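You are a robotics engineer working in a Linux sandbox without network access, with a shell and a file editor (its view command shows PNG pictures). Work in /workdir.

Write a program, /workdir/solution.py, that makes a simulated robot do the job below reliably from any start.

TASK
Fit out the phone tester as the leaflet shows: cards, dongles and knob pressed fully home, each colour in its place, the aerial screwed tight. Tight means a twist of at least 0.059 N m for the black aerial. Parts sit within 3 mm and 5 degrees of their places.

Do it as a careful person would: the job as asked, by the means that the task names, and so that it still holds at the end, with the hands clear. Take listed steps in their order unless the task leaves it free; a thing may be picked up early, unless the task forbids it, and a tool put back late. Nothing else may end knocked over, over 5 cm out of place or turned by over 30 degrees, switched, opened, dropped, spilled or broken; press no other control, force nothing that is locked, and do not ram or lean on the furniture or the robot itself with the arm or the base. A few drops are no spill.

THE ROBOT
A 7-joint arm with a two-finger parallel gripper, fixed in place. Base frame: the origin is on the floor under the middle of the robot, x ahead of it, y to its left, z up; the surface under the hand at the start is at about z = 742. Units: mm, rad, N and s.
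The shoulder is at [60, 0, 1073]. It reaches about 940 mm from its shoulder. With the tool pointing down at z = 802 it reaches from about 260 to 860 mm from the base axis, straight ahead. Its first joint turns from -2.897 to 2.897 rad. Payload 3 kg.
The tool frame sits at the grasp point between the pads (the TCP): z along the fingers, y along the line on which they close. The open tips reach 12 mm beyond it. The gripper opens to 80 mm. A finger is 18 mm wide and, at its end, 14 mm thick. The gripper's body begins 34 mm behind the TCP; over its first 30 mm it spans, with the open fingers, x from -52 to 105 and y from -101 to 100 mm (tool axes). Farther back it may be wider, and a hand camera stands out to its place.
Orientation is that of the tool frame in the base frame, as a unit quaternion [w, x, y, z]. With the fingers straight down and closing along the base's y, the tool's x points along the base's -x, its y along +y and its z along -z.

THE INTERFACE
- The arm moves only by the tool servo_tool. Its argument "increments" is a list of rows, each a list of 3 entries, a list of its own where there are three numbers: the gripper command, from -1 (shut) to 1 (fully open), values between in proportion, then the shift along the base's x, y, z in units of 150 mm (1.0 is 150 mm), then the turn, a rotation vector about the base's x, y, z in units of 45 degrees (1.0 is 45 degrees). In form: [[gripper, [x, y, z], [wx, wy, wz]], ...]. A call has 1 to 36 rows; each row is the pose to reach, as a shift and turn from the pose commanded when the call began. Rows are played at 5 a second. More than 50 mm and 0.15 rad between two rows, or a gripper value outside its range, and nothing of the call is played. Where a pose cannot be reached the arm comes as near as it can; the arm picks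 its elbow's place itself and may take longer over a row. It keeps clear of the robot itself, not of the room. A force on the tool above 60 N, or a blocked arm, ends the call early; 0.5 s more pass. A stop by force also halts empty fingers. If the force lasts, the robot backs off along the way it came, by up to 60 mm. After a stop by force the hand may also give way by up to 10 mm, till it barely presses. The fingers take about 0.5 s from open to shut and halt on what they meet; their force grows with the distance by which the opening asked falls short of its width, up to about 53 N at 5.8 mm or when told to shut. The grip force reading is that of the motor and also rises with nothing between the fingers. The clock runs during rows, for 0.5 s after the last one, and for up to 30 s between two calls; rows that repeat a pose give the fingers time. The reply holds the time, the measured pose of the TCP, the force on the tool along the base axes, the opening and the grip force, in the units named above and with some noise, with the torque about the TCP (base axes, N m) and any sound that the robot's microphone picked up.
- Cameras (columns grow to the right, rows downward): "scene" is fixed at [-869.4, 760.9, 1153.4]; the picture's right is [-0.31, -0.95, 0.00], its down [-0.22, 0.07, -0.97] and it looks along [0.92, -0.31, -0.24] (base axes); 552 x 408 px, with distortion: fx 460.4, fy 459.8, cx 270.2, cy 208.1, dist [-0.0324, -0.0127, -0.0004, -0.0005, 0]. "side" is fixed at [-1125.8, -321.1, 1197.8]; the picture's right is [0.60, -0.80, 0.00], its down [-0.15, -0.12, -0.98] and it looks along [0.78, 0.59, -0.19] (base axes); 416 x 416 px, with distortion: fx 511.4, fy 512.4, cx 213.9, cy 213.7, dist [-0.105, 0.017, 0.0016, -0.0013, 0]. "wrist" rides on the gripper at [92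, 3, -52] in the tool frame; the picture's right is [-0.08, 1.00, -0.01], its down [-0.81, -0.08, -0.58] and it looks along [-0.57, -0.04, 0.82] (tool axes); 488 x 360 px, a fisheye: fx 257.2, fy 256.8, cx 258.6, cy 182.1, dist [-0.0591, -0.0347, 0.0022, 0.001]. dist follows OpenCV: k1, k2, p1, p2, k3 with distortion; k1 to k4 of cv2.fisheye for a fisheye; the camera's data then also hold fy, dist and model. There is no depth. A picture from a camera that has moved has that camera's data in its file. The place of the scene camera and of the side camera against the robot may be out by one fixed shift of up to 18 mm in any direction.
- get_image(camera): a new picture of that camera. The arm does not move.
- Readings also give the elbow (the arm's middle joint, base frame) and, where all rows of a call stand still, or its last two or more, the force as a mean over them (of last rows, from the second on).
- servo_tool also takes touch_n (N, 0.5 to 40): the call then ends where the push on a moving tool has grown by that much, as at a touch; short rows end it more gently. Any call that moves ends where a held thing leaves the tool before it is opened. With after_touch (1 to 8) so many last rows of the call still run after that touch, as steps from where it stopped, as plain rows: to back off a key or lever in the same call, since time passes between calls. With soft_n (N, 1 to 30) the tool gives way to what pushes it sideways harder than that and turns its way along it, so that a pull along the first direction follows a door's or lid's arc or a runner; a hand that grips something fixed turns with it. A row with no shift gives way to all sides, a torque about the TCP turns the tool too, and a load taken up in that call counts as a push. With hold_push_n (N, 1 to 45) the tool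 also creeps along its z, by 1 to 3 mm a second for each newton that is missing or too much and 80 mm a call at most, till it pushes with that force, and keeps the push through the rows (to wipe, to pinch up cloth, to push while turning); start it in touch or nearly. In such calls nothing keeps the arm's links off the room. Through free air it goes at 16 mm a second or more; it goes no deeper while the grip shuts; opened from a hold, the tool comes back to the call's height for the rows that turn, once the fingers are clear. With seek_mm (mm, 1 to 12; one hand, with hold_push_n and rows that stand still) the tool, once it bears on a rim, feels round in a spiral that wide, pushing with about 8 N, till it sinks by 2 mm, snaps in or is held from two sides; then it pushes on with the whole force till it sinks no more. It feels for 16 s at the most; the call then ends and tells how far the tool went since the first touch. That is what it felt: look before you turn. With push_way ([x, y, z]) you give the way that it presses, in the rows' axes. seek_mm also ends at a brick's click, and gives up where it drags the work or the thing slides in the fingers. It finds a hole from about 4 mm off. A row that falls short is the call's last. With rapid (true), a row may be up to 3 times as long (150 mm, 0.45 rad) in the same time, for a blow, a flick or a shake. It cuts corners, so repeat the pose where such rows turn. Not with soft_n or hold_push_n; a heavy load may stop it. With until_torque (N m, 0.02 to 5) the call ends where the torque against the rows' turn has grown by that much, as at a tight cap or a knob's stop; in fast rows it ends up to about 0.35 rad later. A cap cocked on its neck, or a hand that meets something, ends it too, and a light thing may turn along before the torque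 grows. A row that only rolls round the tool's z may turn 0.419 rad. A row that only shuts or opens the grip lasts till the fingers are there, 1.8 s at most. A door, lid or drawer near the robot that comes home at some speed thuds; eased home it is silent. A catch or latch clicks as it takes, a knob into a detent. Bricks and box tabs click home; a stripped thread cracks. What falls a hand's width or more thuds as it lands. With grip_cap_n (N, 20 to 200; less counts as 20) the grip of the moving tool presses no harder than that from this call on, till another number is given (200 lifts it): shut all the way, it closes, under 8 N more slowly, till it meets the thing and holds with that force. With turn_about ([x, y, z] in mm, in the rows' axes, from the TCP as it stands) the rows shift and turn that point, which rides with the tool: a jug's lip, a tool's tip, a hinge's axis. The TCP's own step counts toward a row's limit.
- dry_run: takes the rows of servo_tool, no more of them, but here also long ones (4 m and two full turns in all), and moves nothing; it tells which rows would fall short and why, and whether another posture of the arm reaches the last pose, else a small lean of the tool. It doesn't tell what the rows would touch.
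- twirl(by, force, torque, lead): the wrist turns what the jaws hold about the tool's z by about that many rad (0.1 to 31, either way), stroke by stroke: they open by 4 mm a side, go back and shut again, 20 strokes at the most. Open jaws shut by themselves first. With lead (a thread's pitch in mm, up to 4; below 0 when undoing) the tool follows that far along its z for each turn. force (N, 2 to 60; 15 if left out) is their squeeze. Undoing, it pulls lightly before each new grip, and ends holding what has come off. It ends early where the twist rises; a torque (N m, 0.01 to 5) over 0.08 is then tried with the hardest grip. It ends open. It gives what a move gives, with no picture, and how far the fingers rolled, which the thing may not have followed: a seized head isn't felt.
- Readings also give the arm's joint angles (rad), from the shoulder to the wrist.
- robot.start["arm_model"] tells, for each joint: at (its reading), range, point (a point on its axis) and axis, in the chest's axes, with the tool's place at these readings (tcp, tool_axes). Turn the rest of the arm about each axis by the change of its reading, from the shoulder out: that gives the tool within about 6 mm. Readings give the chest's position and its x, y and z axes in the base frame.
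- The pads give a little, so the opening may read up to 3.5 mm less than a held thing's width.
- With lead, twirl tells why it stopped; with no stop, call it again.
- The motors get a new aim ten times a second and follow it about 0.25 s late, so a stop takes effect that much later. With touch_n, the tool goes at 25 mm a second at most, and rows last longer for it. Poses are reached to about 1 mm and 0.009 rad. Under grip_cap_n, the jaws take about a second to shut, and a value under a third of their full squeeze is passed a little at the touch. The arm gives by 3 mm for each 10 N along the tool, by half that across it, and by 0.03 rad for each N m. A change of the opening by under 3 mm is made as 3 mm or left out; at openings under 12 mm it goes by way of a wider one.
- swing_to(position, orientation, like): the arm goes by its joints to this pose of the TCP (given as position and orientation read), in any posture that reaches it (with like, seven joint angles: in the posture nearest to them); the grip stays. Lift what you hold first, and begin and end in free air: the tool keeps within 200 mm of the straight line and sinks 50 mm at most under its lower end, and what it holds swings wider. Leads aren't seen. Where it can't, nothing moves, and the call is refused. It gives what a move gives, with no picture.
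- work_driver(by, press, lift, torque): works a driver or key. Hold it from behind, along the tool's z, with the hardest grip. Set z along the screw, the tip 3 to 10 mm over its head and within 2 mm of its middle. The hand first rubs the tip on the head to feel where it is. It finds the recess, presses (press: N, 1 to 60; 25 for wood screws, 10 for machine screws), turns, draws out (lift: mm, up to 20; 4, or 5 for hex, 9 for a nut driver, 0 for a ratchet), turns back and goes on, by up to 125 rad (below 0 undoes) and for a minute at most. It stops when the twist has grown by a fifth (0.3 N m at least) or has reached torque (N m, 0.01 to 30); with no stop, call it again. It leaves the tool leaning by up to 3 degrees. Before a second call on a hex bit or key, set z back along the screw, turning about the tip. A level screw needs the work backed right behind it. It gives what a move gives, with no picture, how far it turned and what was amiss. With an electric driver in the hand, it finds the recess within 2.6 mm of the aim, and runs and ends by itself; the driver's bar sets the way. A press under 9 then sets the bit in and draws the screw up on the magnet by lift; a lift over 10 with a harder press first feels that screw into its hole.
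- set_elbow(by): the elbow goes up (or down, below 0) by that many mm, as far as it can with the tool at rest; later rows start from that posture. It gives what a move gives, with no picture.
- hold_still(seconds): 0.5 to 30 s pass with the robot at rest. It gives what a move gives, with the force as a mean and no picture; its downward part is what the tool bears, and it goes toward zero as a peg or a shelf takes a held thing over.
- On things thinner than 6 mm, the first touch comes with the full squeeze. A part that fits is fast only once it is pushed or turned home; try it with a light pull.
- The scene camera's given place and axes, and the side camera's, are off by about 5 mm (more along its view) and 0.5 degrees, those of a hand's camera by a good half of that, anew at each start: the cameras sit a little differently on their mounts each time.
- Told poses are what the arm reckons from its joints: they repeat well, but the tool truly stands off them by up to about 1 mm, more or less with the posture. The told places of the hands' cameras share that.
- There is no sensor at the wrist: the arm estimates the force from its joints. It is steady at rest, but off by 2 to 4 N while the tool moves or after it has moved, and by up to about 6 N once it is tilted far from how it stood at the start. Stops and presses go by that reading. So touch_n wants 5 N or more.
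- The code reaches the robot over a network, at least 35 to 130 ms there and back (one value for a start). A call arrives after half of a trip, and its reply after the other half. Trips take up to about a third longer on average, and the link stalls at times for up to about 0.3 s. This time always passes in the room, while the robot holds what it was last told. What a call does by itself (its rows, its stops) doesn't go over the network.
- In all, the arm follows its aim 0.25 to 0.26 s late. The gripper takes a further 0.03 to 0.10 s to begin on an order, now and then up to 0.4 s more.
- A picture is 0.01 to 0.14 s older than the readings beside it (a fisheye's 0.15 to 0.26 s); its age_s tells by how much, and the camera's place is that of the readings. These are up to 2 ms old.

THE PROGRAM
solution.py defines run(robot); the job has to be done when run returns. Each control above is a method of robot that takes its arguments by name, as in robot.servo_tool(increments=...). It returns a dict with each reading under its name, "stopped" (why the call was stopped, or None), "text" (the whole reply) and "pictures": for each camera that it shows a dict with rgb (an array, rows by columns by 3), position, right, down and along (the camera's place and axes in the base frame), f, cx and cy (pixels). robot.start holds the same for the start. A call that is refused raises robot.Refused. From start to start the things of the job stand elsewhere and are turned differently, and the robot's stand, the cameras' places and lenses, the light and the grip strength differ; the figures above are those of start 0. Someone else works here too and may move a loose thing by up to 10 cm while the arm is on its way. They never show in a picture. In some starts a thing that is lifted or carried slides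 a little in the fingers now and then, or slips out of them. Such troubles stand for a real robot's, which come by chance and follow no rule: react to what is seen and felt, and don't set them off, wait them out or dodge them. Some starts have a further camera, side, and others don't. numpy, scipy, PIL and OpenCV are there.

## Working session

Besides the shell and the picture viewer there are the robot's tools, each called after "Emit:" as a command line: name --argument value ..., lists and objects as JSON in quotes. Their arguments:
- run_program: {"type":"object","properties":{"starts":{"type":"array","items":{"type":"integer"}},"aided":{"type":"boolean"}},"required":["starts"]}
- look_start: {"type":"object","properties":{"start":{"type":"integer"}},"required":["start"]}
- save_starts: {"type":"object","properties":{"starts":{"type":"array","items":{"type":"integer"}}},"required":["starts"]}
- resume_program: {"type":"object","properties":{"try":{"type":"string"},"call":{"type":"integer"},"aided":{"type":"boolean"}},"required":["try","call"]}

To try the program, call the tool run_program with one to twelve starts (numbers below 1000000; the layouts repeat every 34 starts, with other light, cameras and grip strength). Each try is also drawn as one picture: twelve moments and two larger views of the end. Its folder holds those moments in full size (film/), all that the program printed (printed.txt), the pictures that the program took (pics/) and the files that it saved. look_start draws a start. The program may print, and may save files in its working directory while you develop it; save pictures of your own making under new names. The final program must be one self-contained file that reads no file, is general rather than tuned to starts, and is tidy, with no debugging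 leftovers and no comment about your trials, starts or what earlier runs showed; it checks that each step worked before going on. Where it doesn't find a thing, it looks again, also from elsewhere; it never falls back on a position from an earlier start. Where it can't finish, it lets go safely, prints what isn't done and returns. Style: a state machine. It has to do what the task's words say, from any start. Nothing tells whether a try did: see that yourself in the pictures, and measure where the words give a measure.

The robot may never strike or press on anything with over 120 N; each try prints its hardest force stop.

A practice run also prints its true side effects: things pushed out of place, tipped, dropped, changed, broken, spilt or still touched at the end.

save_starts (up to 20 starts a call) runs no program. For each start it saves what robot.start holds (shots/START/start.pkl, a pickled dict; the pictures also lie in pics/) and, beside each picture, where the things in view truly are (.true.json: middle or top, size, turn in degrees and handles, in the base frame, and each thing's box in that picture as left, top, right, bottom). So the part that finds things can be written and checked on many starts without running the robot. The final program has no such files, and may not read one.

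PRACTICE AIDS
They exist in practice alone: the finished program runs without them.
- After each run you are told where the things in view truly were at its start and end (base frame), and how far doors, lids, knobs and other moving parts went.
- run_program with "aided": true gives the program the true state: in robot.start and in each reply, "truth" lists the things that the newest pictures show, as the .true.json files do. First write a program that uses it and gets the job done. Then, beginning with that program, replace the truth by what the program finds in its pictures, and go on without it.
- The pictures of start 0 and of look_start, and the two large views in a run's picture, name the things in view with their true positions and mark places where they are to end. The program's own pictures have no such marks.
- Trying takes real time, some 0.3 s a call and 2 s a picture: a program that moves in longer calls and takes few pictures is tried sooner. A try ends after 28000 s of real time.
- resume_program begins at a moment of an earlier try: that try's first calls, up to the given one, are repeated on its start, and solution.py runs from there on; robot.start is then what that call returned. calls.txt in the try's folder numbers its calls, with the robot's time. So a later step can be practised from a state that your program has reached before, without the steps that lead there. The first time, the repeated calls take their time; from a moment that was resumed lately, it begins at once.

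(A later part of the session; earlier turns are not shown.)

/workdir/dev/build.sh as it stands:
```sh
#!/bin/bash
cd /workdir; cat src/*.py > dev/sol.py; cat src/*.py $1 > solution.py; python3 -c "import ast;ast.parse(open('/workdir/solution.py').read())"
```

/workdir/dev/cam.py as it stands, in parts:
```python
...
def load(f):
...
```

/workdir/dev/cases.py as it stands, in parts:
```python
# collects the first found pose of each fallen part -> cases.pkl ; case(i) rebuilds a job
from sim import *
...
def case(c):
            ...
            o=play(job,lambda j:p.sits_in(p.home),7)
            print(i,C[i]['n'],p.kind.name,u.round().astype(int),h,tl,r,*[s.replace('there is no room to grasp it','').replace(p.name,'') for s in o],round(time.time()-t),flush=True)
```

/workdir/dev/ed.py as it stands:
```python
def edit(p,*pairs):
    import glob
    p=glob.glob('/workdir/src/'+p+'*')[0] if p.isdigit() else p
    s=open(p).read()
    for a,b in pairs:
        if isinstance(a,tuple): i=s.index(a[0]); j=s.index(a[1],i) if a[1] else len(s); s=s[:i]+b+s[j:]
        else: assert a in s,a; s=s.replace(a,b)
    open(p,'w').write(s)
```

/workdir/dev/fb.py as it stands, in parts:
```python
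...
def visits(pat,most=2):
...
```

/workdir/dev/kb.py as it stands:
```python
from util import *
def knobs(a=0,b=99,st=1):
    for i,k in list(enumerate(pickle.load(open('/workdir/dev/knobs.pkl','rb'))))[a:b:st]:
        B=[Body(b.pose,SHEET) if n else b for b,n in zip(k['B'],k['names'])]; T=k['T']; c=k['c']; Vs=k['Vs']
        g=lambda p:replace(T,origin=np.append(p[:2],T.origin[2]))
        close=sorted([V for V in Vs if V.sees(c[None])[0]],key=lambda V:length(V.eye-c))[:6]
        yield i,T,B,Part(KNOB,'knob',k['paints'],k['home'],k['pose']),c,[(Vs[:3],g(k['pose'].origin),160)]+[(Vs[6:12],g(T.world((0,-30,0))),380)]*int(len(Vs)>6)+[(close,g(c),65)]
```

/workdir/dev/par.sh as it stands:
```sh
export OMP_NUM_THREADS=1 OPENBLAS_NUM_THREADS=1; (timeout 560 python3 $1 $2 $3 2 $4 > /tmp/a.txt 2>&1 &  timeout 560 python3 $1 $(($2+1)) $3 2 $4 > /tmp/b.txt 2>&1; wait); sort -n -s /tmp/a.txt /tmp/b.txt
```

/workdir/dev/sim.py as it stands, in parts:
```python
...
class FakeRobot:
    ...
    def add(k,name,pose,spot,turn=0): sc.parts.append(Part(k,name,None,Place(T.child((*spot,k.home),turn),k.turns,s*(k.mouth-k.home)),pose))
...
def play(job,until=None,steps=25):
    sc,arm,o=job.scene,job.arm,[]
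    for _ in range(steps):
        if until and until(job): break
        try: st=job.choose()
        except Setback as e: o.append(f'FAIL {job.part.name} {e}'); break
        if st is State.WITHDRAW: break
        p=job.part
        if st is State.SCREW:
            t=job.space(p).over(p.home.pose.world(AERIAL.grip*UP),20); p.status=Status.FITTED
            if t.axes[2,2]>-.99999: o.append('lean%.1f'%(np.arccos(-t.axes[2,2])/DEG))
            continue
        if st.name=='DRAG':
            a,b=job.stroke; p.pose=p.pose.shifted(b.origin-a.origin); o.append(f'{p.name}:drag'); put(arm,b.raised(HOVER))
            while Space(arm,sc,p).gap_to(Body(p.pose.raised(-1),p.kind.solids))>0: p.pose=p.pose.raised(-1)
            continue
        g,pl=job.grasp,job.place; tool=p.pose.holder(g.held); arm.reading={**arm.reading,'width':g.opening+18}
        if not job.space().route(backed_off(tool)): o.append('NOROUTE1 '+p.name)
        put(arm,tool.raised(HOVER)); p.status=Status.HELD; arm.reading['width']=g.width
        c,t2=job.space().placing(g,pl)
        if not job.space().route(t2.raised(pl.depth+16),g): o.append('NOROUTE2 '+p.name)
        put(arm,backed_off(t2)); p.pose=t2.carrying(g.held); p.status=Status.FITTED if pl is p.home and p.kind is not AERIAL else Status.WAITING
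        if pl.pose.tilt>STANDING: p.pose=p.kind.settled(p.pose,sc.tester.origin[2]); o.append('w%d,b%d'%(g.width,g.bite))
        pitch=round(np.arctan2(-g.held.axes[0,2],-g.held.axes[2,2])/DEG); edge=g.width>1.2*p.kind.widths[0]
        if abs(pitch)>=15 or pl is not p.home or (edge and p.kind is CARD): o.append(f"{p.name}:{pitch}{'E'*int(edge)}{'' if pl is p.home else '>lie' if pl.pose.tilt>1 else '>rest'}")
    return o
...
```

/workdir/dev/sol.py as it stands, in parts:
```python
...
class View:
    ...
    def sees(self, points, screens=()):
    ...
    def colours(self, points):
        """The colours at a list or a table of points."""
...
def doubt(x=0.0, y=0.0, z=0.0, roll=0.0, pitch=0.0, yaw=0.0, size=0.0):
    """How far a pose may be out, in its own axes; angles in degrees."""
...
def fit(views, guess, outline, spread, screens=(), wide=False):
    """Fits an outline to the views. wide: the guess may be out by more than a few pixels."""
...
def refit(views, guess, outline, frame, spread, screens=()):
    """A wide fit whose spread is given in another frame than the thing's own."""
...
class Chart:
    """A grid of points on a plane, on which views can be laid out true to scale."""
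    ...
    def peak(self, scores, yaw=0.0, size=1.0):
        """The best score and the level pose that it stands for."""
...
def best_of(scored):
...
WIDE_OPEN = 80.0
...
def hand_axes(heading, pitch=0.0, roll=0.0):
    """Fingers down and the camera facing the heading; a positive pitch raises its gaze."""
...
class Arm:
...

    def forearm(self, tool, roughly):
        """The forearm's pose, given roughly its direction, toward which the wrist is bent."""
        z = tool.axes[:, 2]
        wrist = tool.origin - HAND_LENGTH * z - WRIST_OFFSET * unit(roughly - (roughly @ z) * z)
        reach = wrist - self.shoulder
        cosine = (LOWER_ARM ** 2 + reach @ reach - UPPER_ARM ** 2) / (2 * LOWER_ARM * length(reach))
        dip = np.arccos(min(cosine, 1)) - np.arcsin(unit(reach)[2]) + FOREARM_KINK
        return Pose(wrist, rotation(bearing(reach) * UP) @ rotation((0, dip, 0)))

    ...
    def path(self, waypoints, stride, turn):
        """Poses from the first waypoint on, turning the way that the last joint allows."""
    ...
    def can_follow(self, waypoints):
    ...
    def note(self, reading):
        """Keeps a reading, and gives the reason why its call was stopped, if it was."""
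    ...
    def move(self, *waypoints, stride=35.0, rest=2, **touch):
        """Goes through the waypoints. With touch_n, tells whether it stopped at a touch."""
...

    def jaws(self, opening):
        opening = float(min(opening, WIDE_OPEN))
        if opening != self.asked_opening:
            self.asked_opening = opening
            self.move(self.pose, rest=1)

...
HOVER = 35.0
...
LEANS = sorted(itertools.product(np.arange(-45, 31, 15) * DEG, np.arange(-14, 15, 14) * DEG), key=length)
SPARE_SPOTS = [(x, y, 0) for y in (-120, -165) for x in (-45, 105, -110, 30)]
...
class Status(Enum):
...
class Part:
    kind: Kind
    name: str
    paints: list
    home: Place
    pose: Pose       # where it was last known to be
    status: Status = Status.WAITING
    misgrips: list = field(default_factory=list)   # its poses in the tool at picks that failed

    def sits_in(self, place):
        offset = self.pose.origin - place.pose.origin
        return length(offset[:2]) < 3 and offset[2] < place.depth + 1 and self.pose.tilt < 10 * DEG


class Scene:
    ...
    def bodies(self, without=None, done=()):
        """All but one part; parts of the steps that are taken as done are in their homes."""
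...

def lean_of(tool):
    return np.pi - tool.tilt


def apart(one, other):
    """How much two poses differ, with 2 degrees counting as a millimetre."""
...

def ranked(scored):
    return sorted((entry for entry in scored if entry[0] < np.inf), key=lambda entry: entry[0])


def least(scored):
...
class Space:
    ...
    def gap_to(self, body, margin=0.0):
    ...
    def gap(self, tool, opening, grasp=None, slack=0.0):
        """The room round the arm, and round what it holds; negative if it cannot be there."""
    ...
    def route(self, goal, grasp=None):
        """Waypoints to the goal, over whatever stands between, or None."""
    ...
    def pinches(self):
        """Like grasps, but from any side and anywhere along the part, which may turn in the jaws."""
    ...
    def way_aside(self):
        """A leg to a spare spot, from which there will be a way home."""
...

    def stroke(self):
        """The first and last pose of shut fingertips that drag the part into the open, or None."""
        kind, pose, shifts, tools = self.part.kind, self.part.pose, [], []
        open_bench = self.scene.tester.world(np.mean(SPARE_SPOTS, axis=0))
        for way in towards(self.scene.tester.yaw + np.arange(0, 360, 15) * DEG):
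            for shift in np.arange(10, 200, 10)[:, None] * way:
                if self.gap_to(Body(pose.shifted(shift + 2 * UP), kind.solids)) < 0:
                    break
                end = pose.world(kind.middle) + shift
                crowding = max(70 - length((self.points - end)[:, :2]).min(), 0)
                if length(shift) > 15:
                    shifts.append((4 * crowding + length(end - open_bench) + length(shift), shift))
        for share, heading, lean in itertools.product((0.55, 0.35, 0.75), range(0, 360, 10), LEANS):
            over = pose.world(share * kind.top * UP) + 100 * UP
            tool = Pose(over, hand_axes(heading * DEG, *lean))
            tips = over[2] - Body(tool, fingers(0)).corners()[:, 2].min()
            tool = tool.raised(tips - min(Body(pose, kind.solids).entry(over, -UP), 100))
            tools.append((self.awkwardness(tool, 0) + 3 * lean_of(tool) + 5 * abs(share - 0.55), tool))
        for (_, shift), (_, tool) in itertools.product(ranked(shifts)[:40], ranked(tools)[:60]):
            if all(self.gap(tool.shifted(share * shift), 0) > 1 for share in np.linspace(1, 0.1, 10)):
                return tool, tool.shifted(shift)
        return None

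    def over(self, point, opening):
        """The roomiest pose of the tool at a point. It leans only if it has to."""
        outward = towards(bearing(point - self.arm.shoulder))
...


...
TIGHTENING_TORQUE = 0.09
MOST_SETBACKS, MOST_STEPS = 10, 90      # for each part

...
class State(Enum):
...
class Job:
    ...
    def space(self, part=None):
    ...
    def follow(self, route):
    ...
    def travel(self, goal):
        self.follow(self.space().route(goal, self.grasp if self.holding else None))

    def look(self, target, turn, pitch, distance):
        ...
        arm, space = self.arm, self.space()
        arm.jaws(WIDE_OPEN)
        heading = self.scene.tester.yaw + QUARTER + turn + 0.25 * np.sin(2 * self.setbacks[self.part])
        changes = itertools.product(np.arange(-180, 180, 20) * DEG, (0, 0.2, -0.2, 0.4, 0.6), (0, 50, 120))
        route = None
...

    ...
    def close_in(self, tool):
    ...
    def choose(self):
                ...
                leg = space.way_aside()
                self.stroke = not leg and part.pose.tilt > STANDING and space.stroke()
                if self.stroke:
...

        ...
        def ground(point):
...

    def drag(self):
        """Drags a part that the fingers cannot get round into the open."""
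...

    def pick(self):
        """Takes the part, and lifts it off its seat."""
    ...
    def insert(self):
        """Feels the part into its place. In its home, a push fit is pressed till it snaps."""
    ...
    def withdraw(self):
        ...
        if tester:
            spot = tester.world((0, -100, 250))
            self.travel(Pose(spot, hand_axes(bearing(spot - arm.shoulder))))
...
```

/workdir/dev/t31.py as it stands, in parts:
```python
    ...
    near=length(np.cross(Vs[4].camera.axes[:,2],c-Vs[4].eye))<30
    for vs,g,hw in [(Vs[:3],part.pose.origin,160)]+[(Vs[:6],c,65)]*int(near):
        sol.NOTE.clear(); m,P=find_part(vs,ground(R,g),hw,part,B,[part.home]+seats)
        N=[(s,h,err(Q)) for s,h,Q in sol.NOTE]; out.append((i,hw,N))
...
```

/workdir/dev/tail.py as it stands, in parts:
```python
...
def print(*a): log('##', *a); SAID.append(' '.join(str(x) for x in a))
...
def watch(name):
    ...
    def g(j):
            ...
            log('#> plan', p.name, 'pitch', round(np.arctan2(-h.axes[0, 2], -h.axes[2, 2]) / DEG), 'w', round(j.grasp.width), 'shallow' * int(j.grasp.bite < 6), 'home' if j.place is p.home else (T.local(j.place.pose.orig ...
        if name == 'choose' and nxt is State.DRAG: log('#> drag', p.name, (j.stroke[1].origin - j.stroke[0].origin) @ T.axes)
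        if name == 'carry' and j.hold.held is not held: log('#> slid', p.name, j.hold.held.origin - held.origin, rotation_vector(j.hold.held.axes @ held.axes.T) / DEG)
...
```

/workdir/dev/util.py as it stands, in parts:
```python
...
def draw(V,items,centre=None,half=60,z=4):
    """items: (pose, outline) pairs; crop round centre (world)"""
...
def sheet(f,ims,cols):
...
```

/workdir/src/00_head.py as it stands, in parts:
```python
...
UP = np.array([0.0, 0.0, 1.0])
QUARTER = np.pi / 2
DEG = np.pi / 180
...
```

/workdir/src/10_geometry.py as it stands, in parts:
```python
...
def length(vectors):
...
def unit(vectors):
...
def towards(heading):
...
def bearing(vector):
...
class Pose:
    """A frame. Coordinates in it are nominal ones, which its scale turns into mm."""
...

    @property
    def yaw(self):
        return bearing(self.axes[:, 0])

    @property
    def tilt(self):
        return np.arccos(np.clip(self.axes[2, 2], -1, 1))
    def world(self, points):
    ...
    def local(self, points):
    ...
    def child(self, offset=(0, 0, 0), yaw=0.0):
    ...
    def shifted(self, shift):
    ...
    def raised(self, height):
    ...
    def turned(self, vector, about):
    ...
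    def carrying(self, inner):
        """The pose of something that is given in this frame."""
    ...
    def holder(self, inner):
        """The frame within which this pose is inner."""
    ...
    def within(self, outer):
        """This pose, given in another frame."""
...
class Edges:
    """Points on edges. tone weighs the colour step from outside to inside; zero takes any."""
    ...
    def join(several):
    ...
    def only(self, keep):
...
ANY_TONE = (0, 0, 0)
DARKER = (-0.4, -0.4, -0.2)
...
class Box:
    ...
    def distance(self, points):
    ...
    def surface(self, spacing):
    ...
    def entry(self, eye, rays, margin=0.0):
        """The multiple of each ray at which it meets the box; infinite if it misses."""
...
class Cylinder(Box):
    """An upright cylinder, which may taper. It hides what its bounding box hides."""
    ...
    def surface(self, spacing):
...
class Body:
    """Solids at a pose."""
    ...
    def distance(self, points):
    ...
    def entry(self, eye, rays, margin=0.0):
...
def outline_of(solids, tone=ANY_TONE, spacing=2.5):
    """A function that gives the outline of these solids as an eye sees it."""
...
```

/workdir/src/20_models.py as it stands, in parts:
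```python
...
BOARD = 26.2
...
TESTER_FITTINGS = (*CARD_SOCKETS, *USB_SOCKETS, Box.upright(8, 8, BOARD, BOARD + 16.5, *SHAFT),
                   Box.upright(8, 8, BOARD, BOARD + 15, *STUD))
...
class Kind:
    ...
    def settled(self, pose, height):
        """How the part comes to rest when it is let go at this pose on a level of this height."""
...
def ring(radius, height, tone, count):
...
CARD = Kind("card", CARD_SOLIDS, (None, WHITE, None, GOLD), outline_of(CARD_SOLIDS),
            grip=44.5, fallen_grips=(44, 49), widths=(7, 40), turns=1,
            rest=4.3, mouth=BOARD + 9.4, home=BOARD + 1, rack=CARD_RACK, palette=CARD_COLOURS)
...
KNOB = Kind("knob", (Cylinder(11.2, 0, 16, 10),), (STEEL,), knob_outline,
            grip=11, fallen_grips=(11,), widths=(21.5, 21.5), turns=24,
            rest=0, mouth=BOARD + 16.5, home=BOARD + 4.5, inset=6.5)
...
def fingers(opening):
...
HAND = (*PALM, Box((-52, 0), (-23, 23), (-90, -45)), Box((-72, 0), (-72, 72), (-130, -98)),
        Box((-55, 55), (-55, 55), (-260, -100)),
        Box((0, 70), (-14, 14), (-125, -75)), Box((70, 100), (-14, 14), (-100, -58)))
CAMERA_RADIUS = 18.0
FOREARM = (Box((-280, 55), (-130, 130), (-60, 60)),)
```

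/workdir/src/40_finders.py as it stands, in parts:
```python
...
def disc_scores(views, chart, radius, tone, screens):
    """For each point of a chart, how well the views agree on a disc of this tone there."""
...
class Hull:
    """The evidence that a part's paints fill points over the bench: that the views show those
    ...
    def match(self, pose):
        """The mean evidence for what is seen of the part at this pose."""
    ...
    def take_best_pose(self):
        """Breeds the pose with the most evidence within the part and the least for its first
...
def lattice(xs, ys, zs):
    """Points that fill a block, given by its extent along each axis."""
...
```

```bash
cd /workdir/dev; cat > t36.py <<'E'
from kb import *
for i,T,B,part,c,sets in knobs(*map(int,sys.argv[1:4])):
    o=[]
    for vs,g,hw in sets:
        r=[]
        for tone in ((-.7,0,1.5),(-.3,0,1.1)):
          q=[]
          for h in (17,17+BOARD):
            ch=Chart(g.child(h*UP),hw,hw,2); sc=disc_scores(vs,ch,9,tone,B)
            mid=ch.points-6*UP; d=np.min([b.distance(mid) for b in B]+[mid[...,2]-T.origin[2]],axis=0); sc=sc*(d>6)*(d<20)
            near=length(mid-c)<8; far=length(mid-c)>22
            q.append((sc[near].max(initial=0),sc[far].max()))
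          r.append('%d/%d,%d'%(100*max(q[0][0],q[1][0]),100*q[0][1],100*q[1][1]))
        o.append(' '.join(r))
    print(i,T.local(c).round().astype(int),' | '.join(o))
E
bash par.sh t36.py 0 13
```

```text
0 [-187 -191    9] 54/21,22 49/20,19 | 62/26,0 57/29,0
1 [ 104 -111   11] 58/23,31 56/22,25 | 65/37,38 63/36,36 | 68/20,28 66/22,27
2 [ 8 10 40] 48/19,29 49/18,29 | 52/5,26 53/8,23
3 [-54 171  10] 45/26,27 45/25,28 | 47/38,33 46/37,35 | 59/38,39 58/37,39
4 [ -22 -160    8] 61/26,26 59/20,25 | 67/17,15 65/16,15
5 [ 75 -86  11] 51/28,32 50/28,30 | 52/35,28 51/35,29 | 58/23,37 58/24,33
6 [ 156 -134    9] 58/20,30 56/19,24 | 66/15,9 65/16,11
7 [-19   8  37] 43/32,28 44/31,27 | 63/36,31 64/36,30 | 59/12,36 60/11,31
8 [ 108 -114   12] 55/20,36 53/21,32 | 48/35,31 46/35,30 | 64/20,20 62/21,16
9 [277  -4  11] 59/23,24 58/22,27 | 58/40,26 57/40,26 | 69/26,10 67/25,10
10 [ -44 -130   11] 55/16,30 53/16,27 | 61/15,13 58/16,13
11 [ 105 -122   11] 53/18,25 51/17,24 | 61/24,17 59/24,16
12 [ -42 -122   11] 55/16,32 53/18,29 | 64/14,13 62/16,13
```

```bash
cd /workdir/dev; cat > /tmp/e.py <<'E'
from ed import edit
edit('20',(('''        """The outline in any pose. The bore''','''    def settled('''),'''        """The outline in any pose. Of the knob it has the faces' rims and the bore as well."""
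        lines, slant = [outline_of(self.solids)(eye)], unit(eye - self.middle)[2]
        if self is KNOB and abs(slant) > 0.3:
            rim = ring(*self.solids[0].ends[int(slant > 0)], ANY_TONE, 26)
            lines += [rim.only(rim.outward @ eye > 11)] + [ring(2.7, 0, DARKER, 16)] * int(slant < 0)
        return Edges.join(lines)

'''))
edit('10',("BLUER = (-1.6, 0, 2.0)\n","BLUER = (-1.6, 0, 2.0)\nSHINIER = (-0.3, 0, 1.1)\n"))
edit('40',(("def find_part(","def lattice("),'''def level_under(point, ground, bodies):
    """The height of the bench, or of what stands on it, under a point."""
    return max(ground.origin[2], *(point[2] - body.entry(point, -UP) for body in bodies))


def find_knob(views, ground, half_width, part, bodies, _seats):
    """The merit and the pose of the knob, which is a bright patch however it lies."""
    peaks = []
    for height in (17, 30, 43, 56):
        chart = Chart(ground.child(height * UP), half_width, half_width, 2)
        room = np.min([body.distance(chart.points - 6 * UP) for body in bodies], axis=0, initial=height - 6)
        peaks.append(chart.peak(disc_scores(views, chart, 9, SHINIER, bodies) * (room > 6) * (room < 20)))
    score, patch = best_of(peaks)
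    middle = patch.origin - 6 * UP

    def best(poses, spread):
        fits = (refit(views, pose, KNOB.whole_outline, Pose.level(middle), spread, bodies) for pose in poses)
        return max(fits, key=lambda found: (found.support - 0.4) * found.visible)

    on_shaft = fit(views, part.home.pose.raised(part.home.depth / 2), KNOB.outline, doubt(0.5, 0.5, 3),
                   [body for body in bodies if body.solids is not TESTER_FITTINGS], wide=True)
    if on_shaft.support > 0.8:
        return on_shaft.support, on_shaft.pose
    turns = [(0, 0), (0, 180)] + [(yaw, 90) for yaw in range(0, 360, 20)]
    poses = [Pose(middle, hand_axes(*np.radians(turn)), ground.scale).child(-KNOB.middle) for turn in turns]
    level = level_under(middle, ground, bodies)
    found = best([KNOB.settled(pose, level) for pose in poses], doubt(2, 2, 0.3, yaw=5))
    if level > ground.origin[2]:
        found = best([found.pose, *poses], doubt(2, 2, 2.5, 8, 8, 5))
    return score + 0.23, found.pose


def find_part(views, ground, half_width, part, bodies, seats):
    """The merit and the pose of a part that sits in its home or one of these seats, or lies in
    any way within so far of a spot on the bench. Poses in which it would rest get some credit."""
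    kind, hull = part.kind, Hull(views, ground, half_width, part, bodies)

    def judged(pose, spread=doubt(1.2, 1.2, 1.2, 3, 3, 3), credit=0.0):
        found = refit(views, pose, kind.whole_outline, Pose.level(pose.world(kind.middle)), spread, bodies)
        NOTE.append((found.support + credit, hull.match(found.pose), found.pose))
        return found.support + 0.3 * hull.match(found.pose) + credit, found.pose

    turns, leans = ((0, np.pi), (-22, 22)) if kind is CARD else ((0,), ())
    seated = [place.pose.child(yaw=turn) for place in (part.home, *seats) for turn in turns]
    cocked = [pose.turned(lean * DEG * pose.axes[:, 1], pose.origin).raised(6)
              for pose in seated[:2] for lean in leans]
    merit, rough = best_of(judged(pose) for pose in [hull.take_best_pose() for _ in range(3)] + cocked)
    middle = rough.world(kind.middle)
    alike = [rough.turned(np.pi * axis, middle) for axis in (np.zeros(3), *rough.axes.T)]
    resting = [kind.settled(pose, level_under(middle, ground, bodies)) for pose in alike]
    return best_of([(merit, rough)] + [judged(pose) for pose in alike]
                   + [judged(pose, doubt(1.5, 1.5, 0.3, yaw=4), 0.15) for pose in resting]
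                   + [judged(pose, doubt(0.5, 0.5, 1.5, 1, 1), 0.2) for pose in seated])


NOTE = []
'''))
edit('70',('''            return find_part(views, ground(spot), half_width''','''            finder = find_knob if part.kind is KNOB else find_part
            return finder(views, ground(spot), half_width'''))
E
python3 -c "import sys; sys.path.insert(0,'.'); exec(open('/tmp/e.py').read())"; ./build.sh dev/tail.py
cat > t34.py <<'E'
from kb import *
a,b,st=map(int,sys.argv[1:4]); ims=[]
for i,T,B,part,c,sets in knobs(a,b,st):
    o=[]
    for vs,g,hw in sets:
        t0=time.time(); m,P=find_knob(vs,g,hw,part,B,[])
        o.append('e%.1f m%.2f t%d y%d'%(length(P.world(KNOB.middle)-c),m,P.tilt/DEG,bearing(P.axes[:,2])/DEG))
    print(i,' | '.join(o),round(time.time()-t0),flush=True)
    ims+=[draw(V,[(P,KNOB.whole_outline)],c,25,3) for V in vs[:4]]
    sheet(f'/workdir/v/k{a%2}.png',ims+[ims[0]*0]*(28-len(ims)),4)
E
bash par.sh t34.py 0 13; python3 -c "
import cv2,numpy as np; cv2.imwrite('/workdir/v/a.png',np.hstack([cv2.imread(f'/workdir/v/k{i}.png') for i in (0,1)]))"
```

```text
0 e1.7 m0.73 t0 y6 | e1.5 m0.81 t0 y-9 7
1 e2.0 m0.80 t94 y167 | e1.7 m0.87 t94 y170 | e1.8 m0.89 t94 y167 6
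2 e2.4 m0.73 t106 y137 | e1.5 m0.78 t110 y129 6
3 e1.5 m0.69 t94 y-138 | e1.2 m0.70 t94 y-139 | e5.1 m0.82 t94 y-129 6
4 e0.5 m0.83 t0 y10 | e0.7 m0.89 t0 y14 7
5 e0.6 m0.74 t94 y-15 | e0.9 m0.75 t94 y-18 | e0.6 m0.81 t94 y-15 7
6 e1.6 m0.80 t0 y12 | e1.5 m0.88 t0 y16 7
7 e1.1 m0.68 t81 y24 | e1.6 m0.87 t86 y-152 | e0.8 m0.84 t84 y24 9
8 e1.8 m0.77 t94 y0 | e2.0 m0.69 t94 y11 | e6.3 m0.86 t94 y-82 7
9 e0.7 m0.81 t94 y-110 | e1.4 m0.80 t94 y-106 | e1.3 m0.91 t94 y-106 6
10 e0.2 m0.76 t94 y99 | e0.2 m0.82 t94 y97 7
11 e0.8 m0.74 t94 y124 | e0.8 m0.82 t94 y124 7
12 e0.5 m0.76 t94 y64 | e0.5 m0.85 t94 y-116 7
```

View /workdir/v/a.png

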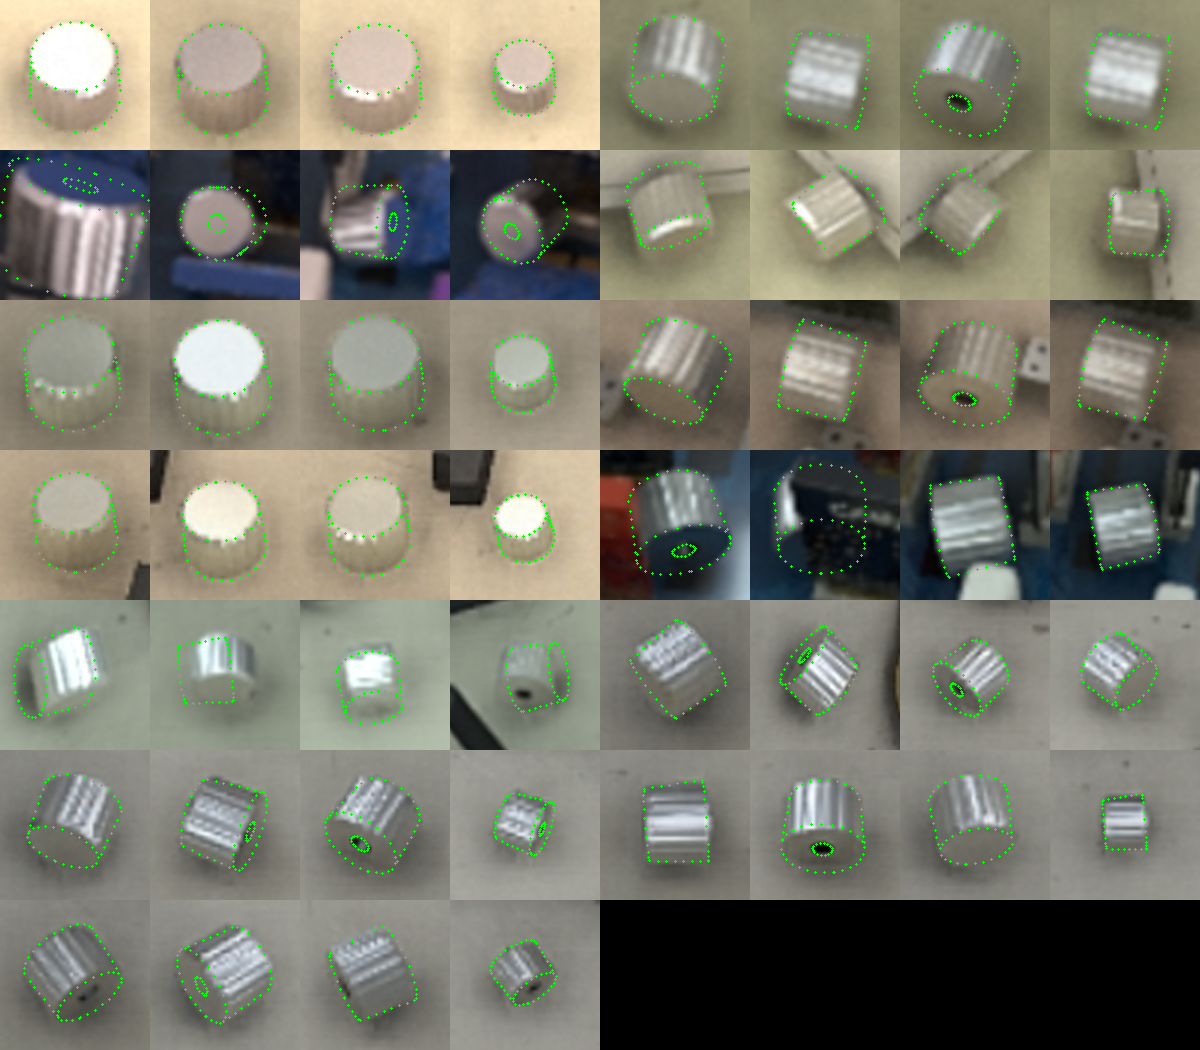

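```bash
cd /workdir/dev; cat > /tmp/e.py <<'E'
from ed import edit
edit('40',('''def find_knob(''','''def bore_score(views, knob, screens):
    """Positive if the views of the knob's underside show the dark bore, negative if they do not."""
    scores = [0.0]
    for view in views:
        if unit(knob.local(view.eye))[2] < -0.25 and view.sees(knob.origin[None], screens)[0]:
            bore, face = (view.colours(knob.world(ring(radius, 0, ANY_TONE, 12).points)).mean(axis=1)
                          for radius in (1.5, 6.5))
            scores.append(0.85 - np.percentile(bore, 25) / (np.percentile(face, 25) + 1))
    return np.mean(scores)


def find_knob('''),("(found.support - 0.4) * found.visible)","found.support + bore_score(views, found.pose, bodies))"))
edit('20',("Cylinder(11.2, 0, 16, 10)","Cylinder(11, 0, 16, 10)"))
E
python3 -c "import sys; sys.path.insert(0,'.'); exec(open('/tmp/e.py').read())"; ./build.sh dev/tail.py; bash par.sh t34.py 0 13;  sed -i 's/\[part.home\]+seats/seats/; s/    print(i,R.name\[9:\],part.name\[:3\]+k.name\[0\],t\[.tilt.\],/    dt=abs(min(P.tilt,np.pi-P.tilt)\/DEG-min(t["tilt"],180-t["tilt"]))\n    if "!" in o[-1] or dt>3 or m<.75: print(i,R.name[9:],part.name[:3]+k.name[0],t["tilt"],round(P.tilt\/DEG),round(m,2),/' t31.py; cat t31.py | tail -3
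```

```text
0 e1.8 m0.73 t0 y2 | e1.8 m0.81 t0 y-8 7
1 e1.7 m0.80 t93 y170 | e1.7 m0.87 t93 y170 | e1.8 m0.89 t93 y168 6
2 e7.1 m0.73 t90 y-126 | e6.6 m0.78 t93 y-125 6
3 e1.6 m0.69 t93 y-134 | e4.3 m0.70 t0 y7 | e1.2 m0.82 t93 y-137 6
4 e0.5 m0.83 t0 y8 | e0.7 m0.89 t0 y13 7
5 e0.4 m0.74 t93 y-17 | e0.8 m0.75 t93 y-17 | e0.6 m0.81 t93 y-16 6
6 e1.6 m0.80 t0 y10 | e1.5 m0.88 t0 y13 7
7 e1.4 m0.68 t81 y22 | e1.7 m0.87 t86 y-150 | e1.4 m0.84 t88 y-152 9
8 e1.7 m0.77 t93 y1 | e2.0 m0.69 t93 y10 | e2.2 m0.86 t93 y10 6
9 e0.8 m0.81 t93 y-109 | e1.8 m0.80 t93 y-103 | e1.4 m0.91 t93 y-110 6
10 e0.6 m0.76 t93 y102 | e0.2 m0.82 t93 y99 6
11 e0.8 m0.74 t93 y125 | e0.7 m0.82 t93 y124 6
12 e0.4 m0.76 t93 y65 | e0.5 m0.85 t93 y65 6
        o.append('e%.0f'%err(P)+'!'*int(err(P)>3)+' %.1f,%.1f/%.1f,%.1f,%d'%(*good[1:],*bad[1:]))
    dt=abs(min(P.tilt,np.pi-P.tilt)/DEG-min(t["tilt"],180-t["tilt"]))
    if "!" in o[-1] or dt>3 or m<.75: print(i,R.name[9:],part.name[:3]+k.name[0],t["tilt"],round(P.tilt/DEG),round(m,2),' | '.join(o),flush=True)
```

```bash
cd /workdir/dev; sed -i 's/for vs,g,hw in \[(Vs\[:3\],part.pose.origin,160)\]+\[(Vs\[:6\],c,65)\]\*int(near):/for vs,g,hw in [(Vs[:6],c,65) if near else (Vs[:3],part.pose.origin,160)]:/' t31.py; time bash par.sh t31.py 0 200 '02[14]*'
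```

```text
11 4 blac 25 25 0.74 e0 0.8,-0.3/0.5,0.0,229
39 22 whid 90 90 0.91 e4! 0.5,0.6/0.7,0.6,3
40 22 orad 114 90 0.76 e15! 0.0,0.0/0.6,0.4,15
43 16 grec 17 9 0.51 e8! 0.0,0.0/0.5,-0.1,8
45 16 purd 85 90 1.29 e1 0.9,1.2/0.9,1.0,10
52 16 whid 90 90 0.72 e2 0.6,0.3/0.7,-0.1,6
53 16 whid 90 102 0.78 e1 0.6,0.7/0.5,0.1,6
real	9m20.045s
user	17m55.653s
sys	0m4.609s
```

```bash
cd /workdir/dev; cat > /tmp/e.py <<'E'
from ed import edit
edit('40',('''    return best_of([(merit, rough)] + [judged(pose) for pose in alike]
                   + [judged(pose, doubt(1.5, 1.5, 0.3, yaw=4), 0.15) for pose in resting]
                   + [judged(pose, doubt(0.5, 0.5, 1.5, 1, 1), 0.2) for pose in seated])
''','''    propped = any(body.distance(Body(rough, kind.solids).surface()).min() < 5 for body in bodies)
    best, pose = best_of([judged(pose) for pose in alike if propped]
                         + [judged(pose, doubt(1.5, 1.5, 0.3, yaw=4), 0.12) for pose in resting]
                         + [judged(pose, doubt(0.5, 0.5, 1.5, 1, 1), 0.2) for pose in seated])
    return max(best, merit), pose
'''),("        NOTE.append((found.support + credit, hull.match(found.pose), found.pose))\n",""),("NOTE = []\n",""))
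edit('50',('''    def forearm(self, tool, roughly):''','''    @property
    def is_wound(self):
        """Whether a far lean of the tool has turned the wrist over."""
        return abs(self.reading["joint angles"][4]) > 1.1

    def forearm(self, tool, roughly):'''),
('''    def jaws(self, opening):''','''    def swing_over(self, point):
        """Swings into the usual posture, with the fingers down at this point."""
        heading = bearing(point - self.shoulder)
        turn = np.roll(Rotation.from_matrix(hand_axes(heading)).as_quat(), 1)
        self.note(self.robot.swing_to(position=point.tolist(), orientation=turn.tolist(),
                                      like=[heading, 0.2, 0, 2, 0, 0.9, 0]))

    def jaws(self, opening):'''))
edit('60',(("    def stroke(self):","    def over(self"),'''    def fingertips_at(self, point, axes, opening):
        """The pose of the tool over a point, with the fingertips as low as that point."""
        tool = Pose(point, axes)
        return tool.raised(point[2] - Body(tool, fingers(opening)).corners()[:, 2].min())

    def shifts(self):
        """Straight shifts of the part, each the first on a way to where there is room to pinch it."""
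        kind, pose, cell = self.part.kind, self.part.pose, 10 * self.scene.tester.axes.T[:2]
        corners, heading = Body(pose, kind.solids).corners(), bearing(pose.axes[:, 2])
        under = np.append(pose.world(kind.middle)[:2], corners[:, 2].min() + 2)
        opening = round(np.ptp(corners @ towards(heading + QUARTER))) + 24
        tools = [self.fingertips_at(under, hand_axes(heading + turn, *lean), opening)
                 for turn in (0, np.pi) for lean in LEANS]

        def is_free(shift):
            return self.gap_to(Body(pose.shifted(shift + 2 * UP), kind.solids)) > -1.5

        queue, first = [(0, 0)], {(0, 0): (0, 0)}
        for here in queue:
            for there in itertools.product(*((i, i - 1, i + 1) for i in here)):
                shift = there @ cell
                if there not in first and length(shift) < 220 and is_free(shift):
                    straight = first[here] == here and all(map(is_free, np.linspace(0.1, 0.9, 9)[:, None] * shift))
                    first[there] = there if straight else first[here]
                    queue.append(there)
                    if sum(self.gap(tool.shifted(shift), opening) > 1 for tool in tools) > 3:
                        yield tuple(first[there] @ cell)

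    def sweep(self):
        """The first and last pose of shut fingertips that push the part toward the open, or None."""
        pose, tried = self.part.pose, set()
        points, middle = Body(pose, self.part.kind.solids).surface(2), pose.world(self.part.kind.middle)
        turns = sorted(np.arange(0, 360, 15) * DEG, key=lambda turn: -np.cos(4 * turn))
        for shift in self.shifts():
            heading = round(bearing(shift), 1)
            if heading in tried or not any(shift):
                continue
            tried.add(heading)
            for rise, lean, turn, aside in itertools.product((1.5, 6.5), LEANS[:9], turns, (0, 7, -7)):
                frame = Pose.level((*middle[:2], points[:, 2].min() + rise), heading).child((0, aside, 0))
                tool = self.fingertips_at(frame.origin, hand_axes(heading + turn, *lean), 0)
                behind = 80 - Body(tool, fingers(0)).entry(points + 80 * towards(heading), -towards(heading), -2).min()
                if behind > -80 and all(apart(pose.holder(held), tool) > 6 for held in self.part.misgrips):
                    way = np.linspace(-(behind + 7) * towards(heading), shift - behind * towards(heading), 12)
                    if all(self.gap(tool.shifted(step), 0) > 1 for step in way):
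                        self.part.misgrips.append(pose.within(tool))
                        return tool.shifted(way[0]), tool.shifted(way[-1])
        return None

'''))
edit('60',("    def fingertips_at(self, point, axes, opening):\n        \"\"\"The pose of the tool over a point, with the fingertips as low as that point.\"\"\"\n        tool = Pose(point, axes)\n        return tool.raised(point[2] - Body(tool, fingers(opening)).corners()[:, 2].min())\n\n",""),
("self.fingertips_at","fingertips_at"),("def lean_of(tool):",'''def fingertips_at(point, axes, opening):
    """The pose of the tool over a point, with the fingertips as low as that point."""
    tool = Pose(point, axes)
    return tool.raised(point[2] - Body(tool, fingers(opening)).corners()[:, 2].min())


def lean_of(tool):'''))
edit('70',("DRAG","SWEEP"),("space.stroke()","space.sweep()"),
(("    def drag(self):","    def pick(self):"),'''    def sweep(self):
        """Pushes a part that the fingers cannot get round toward the open."""
        arm, part, (first, last) = self.arm, self.part, self.stroke
        arm.jaws(0)
        self.travel(first.raised(HOVER))
        self.close_in(first)
        part.pose, part.status = part.pose.shifted(last.origin - first.origin), Status.LOST
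        arm.move(last, stride=5, touch_n=8)
        arm.move(arm.pose.shifted(HOVER * UP + 4 * unit(first.origin - last.origin)), stride=10)
        return State.FIND

'''),
('''        self.follow(self.space().route(goal, self.grasp if self.holding else None))
''','''        space, grasp = self.space(), self.grasp if self.holding else None
        self.follow(space.route(goal, grasp) or self.unwind() and space.route(goal, grasp))

    def unwind(self):
        """Turns the wrist back, well over the bench, if it has turned over; tells whether it did."""
        arm = self.arm
        if not arm.is_wound:
            return False
        here, spot = arm.pose, self.scene.tester.world(CLEAR_SPOT)
        for rise, share in itertools.product((1, 0.8, 0.6), (1, 0.5, 0)):
            high = here.raised(rise * max(spot[2] - here.origin[2], 0))
            way = high, high.shifted(share * (spot - high.origin) * (1, 1, 0))
            if arm.can_follow(way):
                arm.move(*way)
                arm.swing_over(spot)
                return True
        return False
'''),
('''        arm.jaws(WIDE_OPEN)
        heading''','''        self.unwind()
        arm.jaws(WIDE_OPEN)
        heading'''),
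("tester.world((0, -100, 250))","tester.world(CLEAR_SPOT)"),
("MOST_SETBACKS, MOST_STEPS","CLEAR_SPOT = (0, -80, 230)              # in the tester's frame\nMOST_SETBACKS, MOST_STEPS"))
edit('/workdir/dev/sim.py',("'DRAG'","'SWEEP'"),(":drag')",":sweep%d'%length(b.origin-a.origin))"),("p.pose.shifted(b.origin-a.origin)","p.pose.shifted(b.origin-a.origin-5*unit(b.origin-a.origin))"))
edit('/workdir/dev/tail.py',("State.DRAG","State.SWEEP"),("'#> drag'","'#> sweep'"))
E
python3 -c "import sys; sys.path.insert(0,'.'); exec(open('/tmp/e.py').read())"; ./build.sh dev/tail.py
cat > t37.py <<'E'
from cases import *
C=pickle.load(open('cases.pkl','rb')); a,b,st=map(int,sys.argv[1:4])
for i in range(a,min(b,len(C)),st):
    job,p,u,h=case(C[i])
    if i in (11,25,27) or C[i]['name']=='024_start19' and (p.kind is not CARD or u[0]<-40) or C[i]['name']=='024_start16' and 100<u[0]<125:
        t=time.time(); o=play(job,lambda j:p.sits_in(p.home),7)
        print(i,C[i]['n'],p.kind.name,u.round().astype(int),h,*[s.replace('there is no room to grasp it','').replace(p.name,'') for s in o],round(time.time()-t),flush=True)
E
bash par.sh t37.py 0 99
```

```text
11 4 dongle [ 13 -81   5] -177 FAIL   212
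25 13 aerial [ 49 -21  32] 77 :sweep48 w11,b3 :-107E>lie :-72 42
27 22 dongle [124 -51   5] -121 :sweep77 w54,b4 :93E>lie :-60E 49
32 16 dongle [122  39   5] -81 w50,b4 :93E>lie :42E>rest 16
48 19 knob [-19   7  37] 19 w23,b4 :-82>lie :-65 15
```

```bash
cd /workdir/dev; cat > t38.py <<'E'
from cases import *
from fb import visits,ground
C=pickle.load(open('cases.pkl','rb'))[:55]
base=[c for c in C if c['name']=='024_start19'][0]
for R,Vs,part,seats,c,t in visits('024_start19',1):
    u=R.tester.local(c)
    if (part.name=='aerial' or part.name=='blue card') and not any(q['name']==R.name and q['part']==part.name for q in C):
        m,P=find_part(Vs[:6],ground(R,c),65,part,Vs[0].bodies,seats); now={a:(b,s) for a,b,s in Vs[0].parts}
        C.append({**base,'part':part.name,'pose':vars(P),'parts':[(a,b,h,*now.get(a,(None,'FITTED'))) for a,b,h,_,_ in base['parts']]})
pickle.dump(C,open('cases.pkl','wb')); print(len(C))
for i in (11,55,56):
    job,p,u,h=case(C[i]); sp=job.space(p); T=job.scene.tester; t=time.time()
    print(u,[(q.name,T.local(q.pose.origin).round()) for q in job.scene.parts if q.kind.is_round])
    S=[tuple((np.array(s)@T.axes)[:2].round().astype(int).tolist()) for s in sp.shifts()]; print(len(S),list(dict.fromkeys(S))[:12],time.time()-t)
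E
python3 t38.py
```

```text
57
[ 12.82 -81.36   5.07] [('knob', array([-76.,  83.,   0.])), ('aerial', array([  36., -143.,    5.]))]
663 [(-10, -50), (-20, -50), (-50, -50), (-10, -60), (-20, -60), (-30, -60), (-40, -60), (-50, -60), (-60, -50), (-60, -60), (60, -30), (60, -40)] 82.533198595047
[-48.21  96.96   2.39] [('knob', array([-208.,  151.,    0.])), ('aerial', array([  36., -142.,    5.]))]
103 [(-60, 0), (-80, -10), (160, -10), (150, -10), (-190, 0), (-180, 0), (-190, 10), (-190, 20), (-190, 30), (140, -10), (-200, 0), (-200, 10)] 51.998475551605225
[154.35 -69.79   5.96] [('knob', array([ 74., -30.,  31.])), ('aerial', array([153., -31.,   8.]))]
758 [(-30, -10), (-30, -20), (-30, -30), (-30, -40), (-40, -10), (-40, -20), (-40, -30), (-40, -40), (0, -50), (-10, -50), (-20, -50), (-30, -50)] 47.73396706581116
```

```bash
cd /workdir/dev; cat > /tmp/e.py <<'E'
from ed import edit
edit('60',(("    def shifts(self):","    def over(self"),'''    def is_roomy(self, pose):
        """Whether there is room for several pinches across the part where it lies at this pose."""
        corners, heading = Body(pose, self.part.kind.solids).corners(), bearing(pose.axes[:, 2])
        under = np.append(corners.mean(axis=0)[:2], corners[:, 2].min() + 2)
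        opening = round(np.ptp(corners @ towards(heading + QUARTER))) + 24
        return sum(self.gap(fingertips_at(under, hand_axes(heading + turn, *lean), opening), opening) > 1
                   for turn in (0, np.pi) for lean in LEANS) > 3

    def pushes(self, heading, most):
        """(distance, tool) for shut fingertips just behind the part, and how far they can push it."""
        pose, way = self.part.pose, towards(heading)
        points, middle = Body(pose, self.part.kind.solids).surface(3), pose.world(self.part.kind.middle)
        turns = sorted(np.arange(0, 360, 30) * DEG, key=lambda turn: -np.cos(4 * turn))
        for lean, rise, turn, aside in itertools.product(LEANS[:5], (1.2, 6.5), turns, (0, 7, -7)):
            line = Pose.level((*middle[:2], points[:, 2].min() + rise), heading)
            tool = fingertips_at(line.world((-80, aside, 0)), hand_axes(heading + turn, *lean), 0)
            ahead = Body(tool, fingers(0)).entry(points, -way).min()
            tool = tool.shifted(min(ahead - 5, 80) * way)
            if ahead < 80 and all(apart(pose.holder(held), tool) > 6 for held in self.part.misgrips):
                distance = free_run(lambda run: self.gap(tool.shifted(run * way), 0) > 0.5, most)
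                if distance > 10:
                    yield distance, tool

    def sweep(self):
        """The first and last pose of a push that brings the part toward the open, or None."""
        pose, solids, strokes = self.part.pose, self.part.kind.solids, []
        open_bench = self.scene.tester.world(np.mean(SPARE_SPOTS, axis=0))
        for heading in self.scene.tester.yaw + np.arange(0, 360, 15) * DEG:
            way = towards(heading)
            most = free_run(lambda run: self.gap_to(Body(pose.shifted(run * way + 2 * UP), solids)) > -1.5, 160)
            for distance, tool in itertools.islice(self.pushes(heading, most), 4 * (most > 10)):
                cramped = free_run(lambda run: run < 20 or not self.is_roomy(pose.shifted(run * way)), distance)
                run = min(cramped + 20, distance)
                cost = run if cramped < distance else 500 + length(pose.origin + run * way - open_bench) - run
                strokes.append((cost, (tool, tool.shifted(run * way))))
                if cramped < distance:
                    break
        return least(strokes)[1]

'''),
("def ranked(scored):",'''def free_run(is_free, most):
    """The longest distance, in steps of 10 mm, up to which all is free."""
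    return max(itertools.takewhile(is_free, range(0, most + 1, 10)), default=0)


def ranked(scored):'''),("its poses in the tool at picks that failed","its poses in the tool at failed picks and at pushes"))
edit('70',('''        self.travel(first.raised(HOVER))
''','''        part.misgrips.append(part.pose.within(first))
        self.travel(first.raised(HOVER))
'''))
E
python3 -c "import sys; sys.path.insert(0,'.'); exec(open('/tmp/e.py').read())"; ./build.sh dev/tail.py; sed -i 's/    if i in (11,25,27) or.*/    if i in (11,25,27,55,56):/' t37.py;  bash par.sh t37.py 0 99
```

```text
11 4 dongle [ 13 -81   5] -177 :sweep30 :sweep29 :sweep30 :sweep30 :sweep30 :sweep30 :sweep30 195
25 13 aerial [ 49 -21  32] 77 :sweep30 w13,b5 :-107E>lie :-72 35
27 22 dongle [124 -51   5] -121 w53,b5 white dongle:15E>lie white dongle:-63E w20,b5 orange dongle:-118E>lie w55,b4 :-96E>lie :-60E 104
56 19 aerial [154 -70   6] -88 :sweep80 :-68 20
```

```bash
cd /workdir/dev; cat /tmp/b.txt | tail -5; cat > t38.py <<'E'
from cases import *
C=pickle.load(open('cases.pkl','rb'))
i=(11,55)[int(sys.argv[1])]
job,p,u,h=case(C[i]); T=job.scene.tester
for k in range(3):
    sp=job.space(p); t=time.time(); P=sp.pinches(); t1=time.time(); leg=sp.way_aside(); t2=time.time()
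    print(i,T.local(p.pose.world(p.kind.middle)),'roomy',sp.is_roomy(p.pose),'pinches',len(P),'leg',bool(leg),round(t1-t),round(t2-t1),flush=True)
    if leg: break
    a,b=sp.sweep(); print(i,(b.origin-a.origin)@T.axes,round(time.time()-t2),flush=True); p.pose=p.pose.shifted(b.origin-a.origin-5*unit(b.origin-a.origin))
E
bash par.sh t38.py 0 2
```

```text
11 4 dongle [ 13 -81   5] -177 :sweep30 :sweep29 :sweep30 :sweep30 :sweep30 :sweep30 :sweep30 195
25 13 aerial [ 49 -21  32] 77 :sweep30 w13,b5 :-107E>lie :-72 35
27 22 dongle [124 -51   5] -121 w53,b5 white dongle:15E>lie white dongle:-63E w20,b5 orange dongle:-118E>lie w55,b4 :-96E>lie :-60E 104
11 [  7.42 -81.63   4.99] roomy False pinches 0 leg False 13 12
11 [30.  0.  0.] 14
11 [ 32.85 -81.63   4.99] roomy False pinches 0 leg False 11 12
11 [-28.98   7.76   0.  ] 13
11 [  8.29 -75.05   4.99] roomy False pinches 0 leg False 12 12
11 [30.  0.  0.] 12
55 [-43.83  95.97   2.69] roomy False pinches 0 leg False 15 14
55 [160.  -0.   0.] 30
55 [114.27  95.97   2.69] roomy False pinches 0 leg False 11 10
55 [-160.    0.    0.] 19
55 [-43.83  95.97   2.69] roomy False pinches 0 leg False 14 14
55 [160.  -0.   0.] 29
```

```bash
cd /workdir/dev; cat > /tmp/e.py <<'E'
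from ed import edit
edit('60',(("        posture = self.arm.posture(tool)\n        bodies = ","    def awkwardness"),'''        bodies = [(Body(tool, fingers(round(opening))), 0), (Body(tool, self.camera), CAMERA_RADIUS),
                  (Body(tool, HAND), 1.5)]
        if grasp:
            bodies.append((Body(tool.carrying(grasp.held), grasp.kind.solids), 0))
        gap = self.PLENTY
        for body, margin in bodies:
            gap = min(gap, self.gap_to(body, margin))
            if gap < 0:
                return gap
        posture = self.arm.posture(tool)
        return min(gap, self.gap_to(Body(posture.forearm, FOREARM))) if posture.slack > slack else -1.0

'''))
E
python3 -c "import sys; sys.path.insert(0,'.'); exec(open('/tmp/e.py').read())"; ./build.sh dev/tail.py
cat > t39.py <<'E'
from cases import *
import cProfile,pstats
C=pickle.load(open('cases.pkl','rb'))
job,p,u,h=case(C[55]); T=job.scene.tester; sp=job.space(p); pose=p.pose
for y in (0,-10,-20,-30,-40,-50):
    print(y,''.join('#' if sp.gap_to(Body(pose.shifted(T.axes@(x,y,2)),p.kind.solids))<-1.5 else 'R' if sp.is_roomy(pose.shifted(T.axes@(x,y,0))) else '.' for x in range(-200,201,10)))
for hd in (165,180,195): print(hd,[d for d,_ in itertools.islice(sp.pushes(T.yaw+hd*DEG,160),6)])
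cProfile.run('sp.pinches()','/tmp/p'); pstats.Stats('/tmp/p').sort_stats('tottime').print_stats(7)
E
python3 t39.py | cut -c1-150 | grep -v "^$"
```

```text
0 RR.......................................
-10 RR######....RR####################.....##
-20 R#######...RR#####################.....##
-30 R#######....R#####################.....##
-40 R#R#####....R#####################...RR##
-50 R#######....R#..................##....R##
165 [100, 60, 60, 20, 110, 70]
180 [160, 160, 160, 160, 160, 160]
195 [70, 70, 60, 50, 20, 40]
Mon Jan  4 23:15:40 2027    /tmp/p
         992470 function calls in 7.538 seconds
   Ordered by: internal time
   List reduced from 139 to 7 due to restriction <7>
   ncalls  tottime  percall  cumtime  percall filename:lineno(function)
   115619    3.828    0.000    3.828    0.000 {method 'reduce' of 'numpy.ufunc' objects}
     5562    2.031    0.000    7.000    0.001 /workdir/dev/sol.py:1354(gap_to)
    31975    0.711    0.000    3.393    0.000 /workdir/dev/sol.py:185(distance)
    10682    0.123    0.000    0.123    0.000 /workdir/dev/sol.py:90(local)
        1    0.084    0.084    7.554    7.554 /workdir/dev/sol.py:1425(pinches)
    10808    0.055    0.000    0.055    0.000 {Rodrigues}
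```

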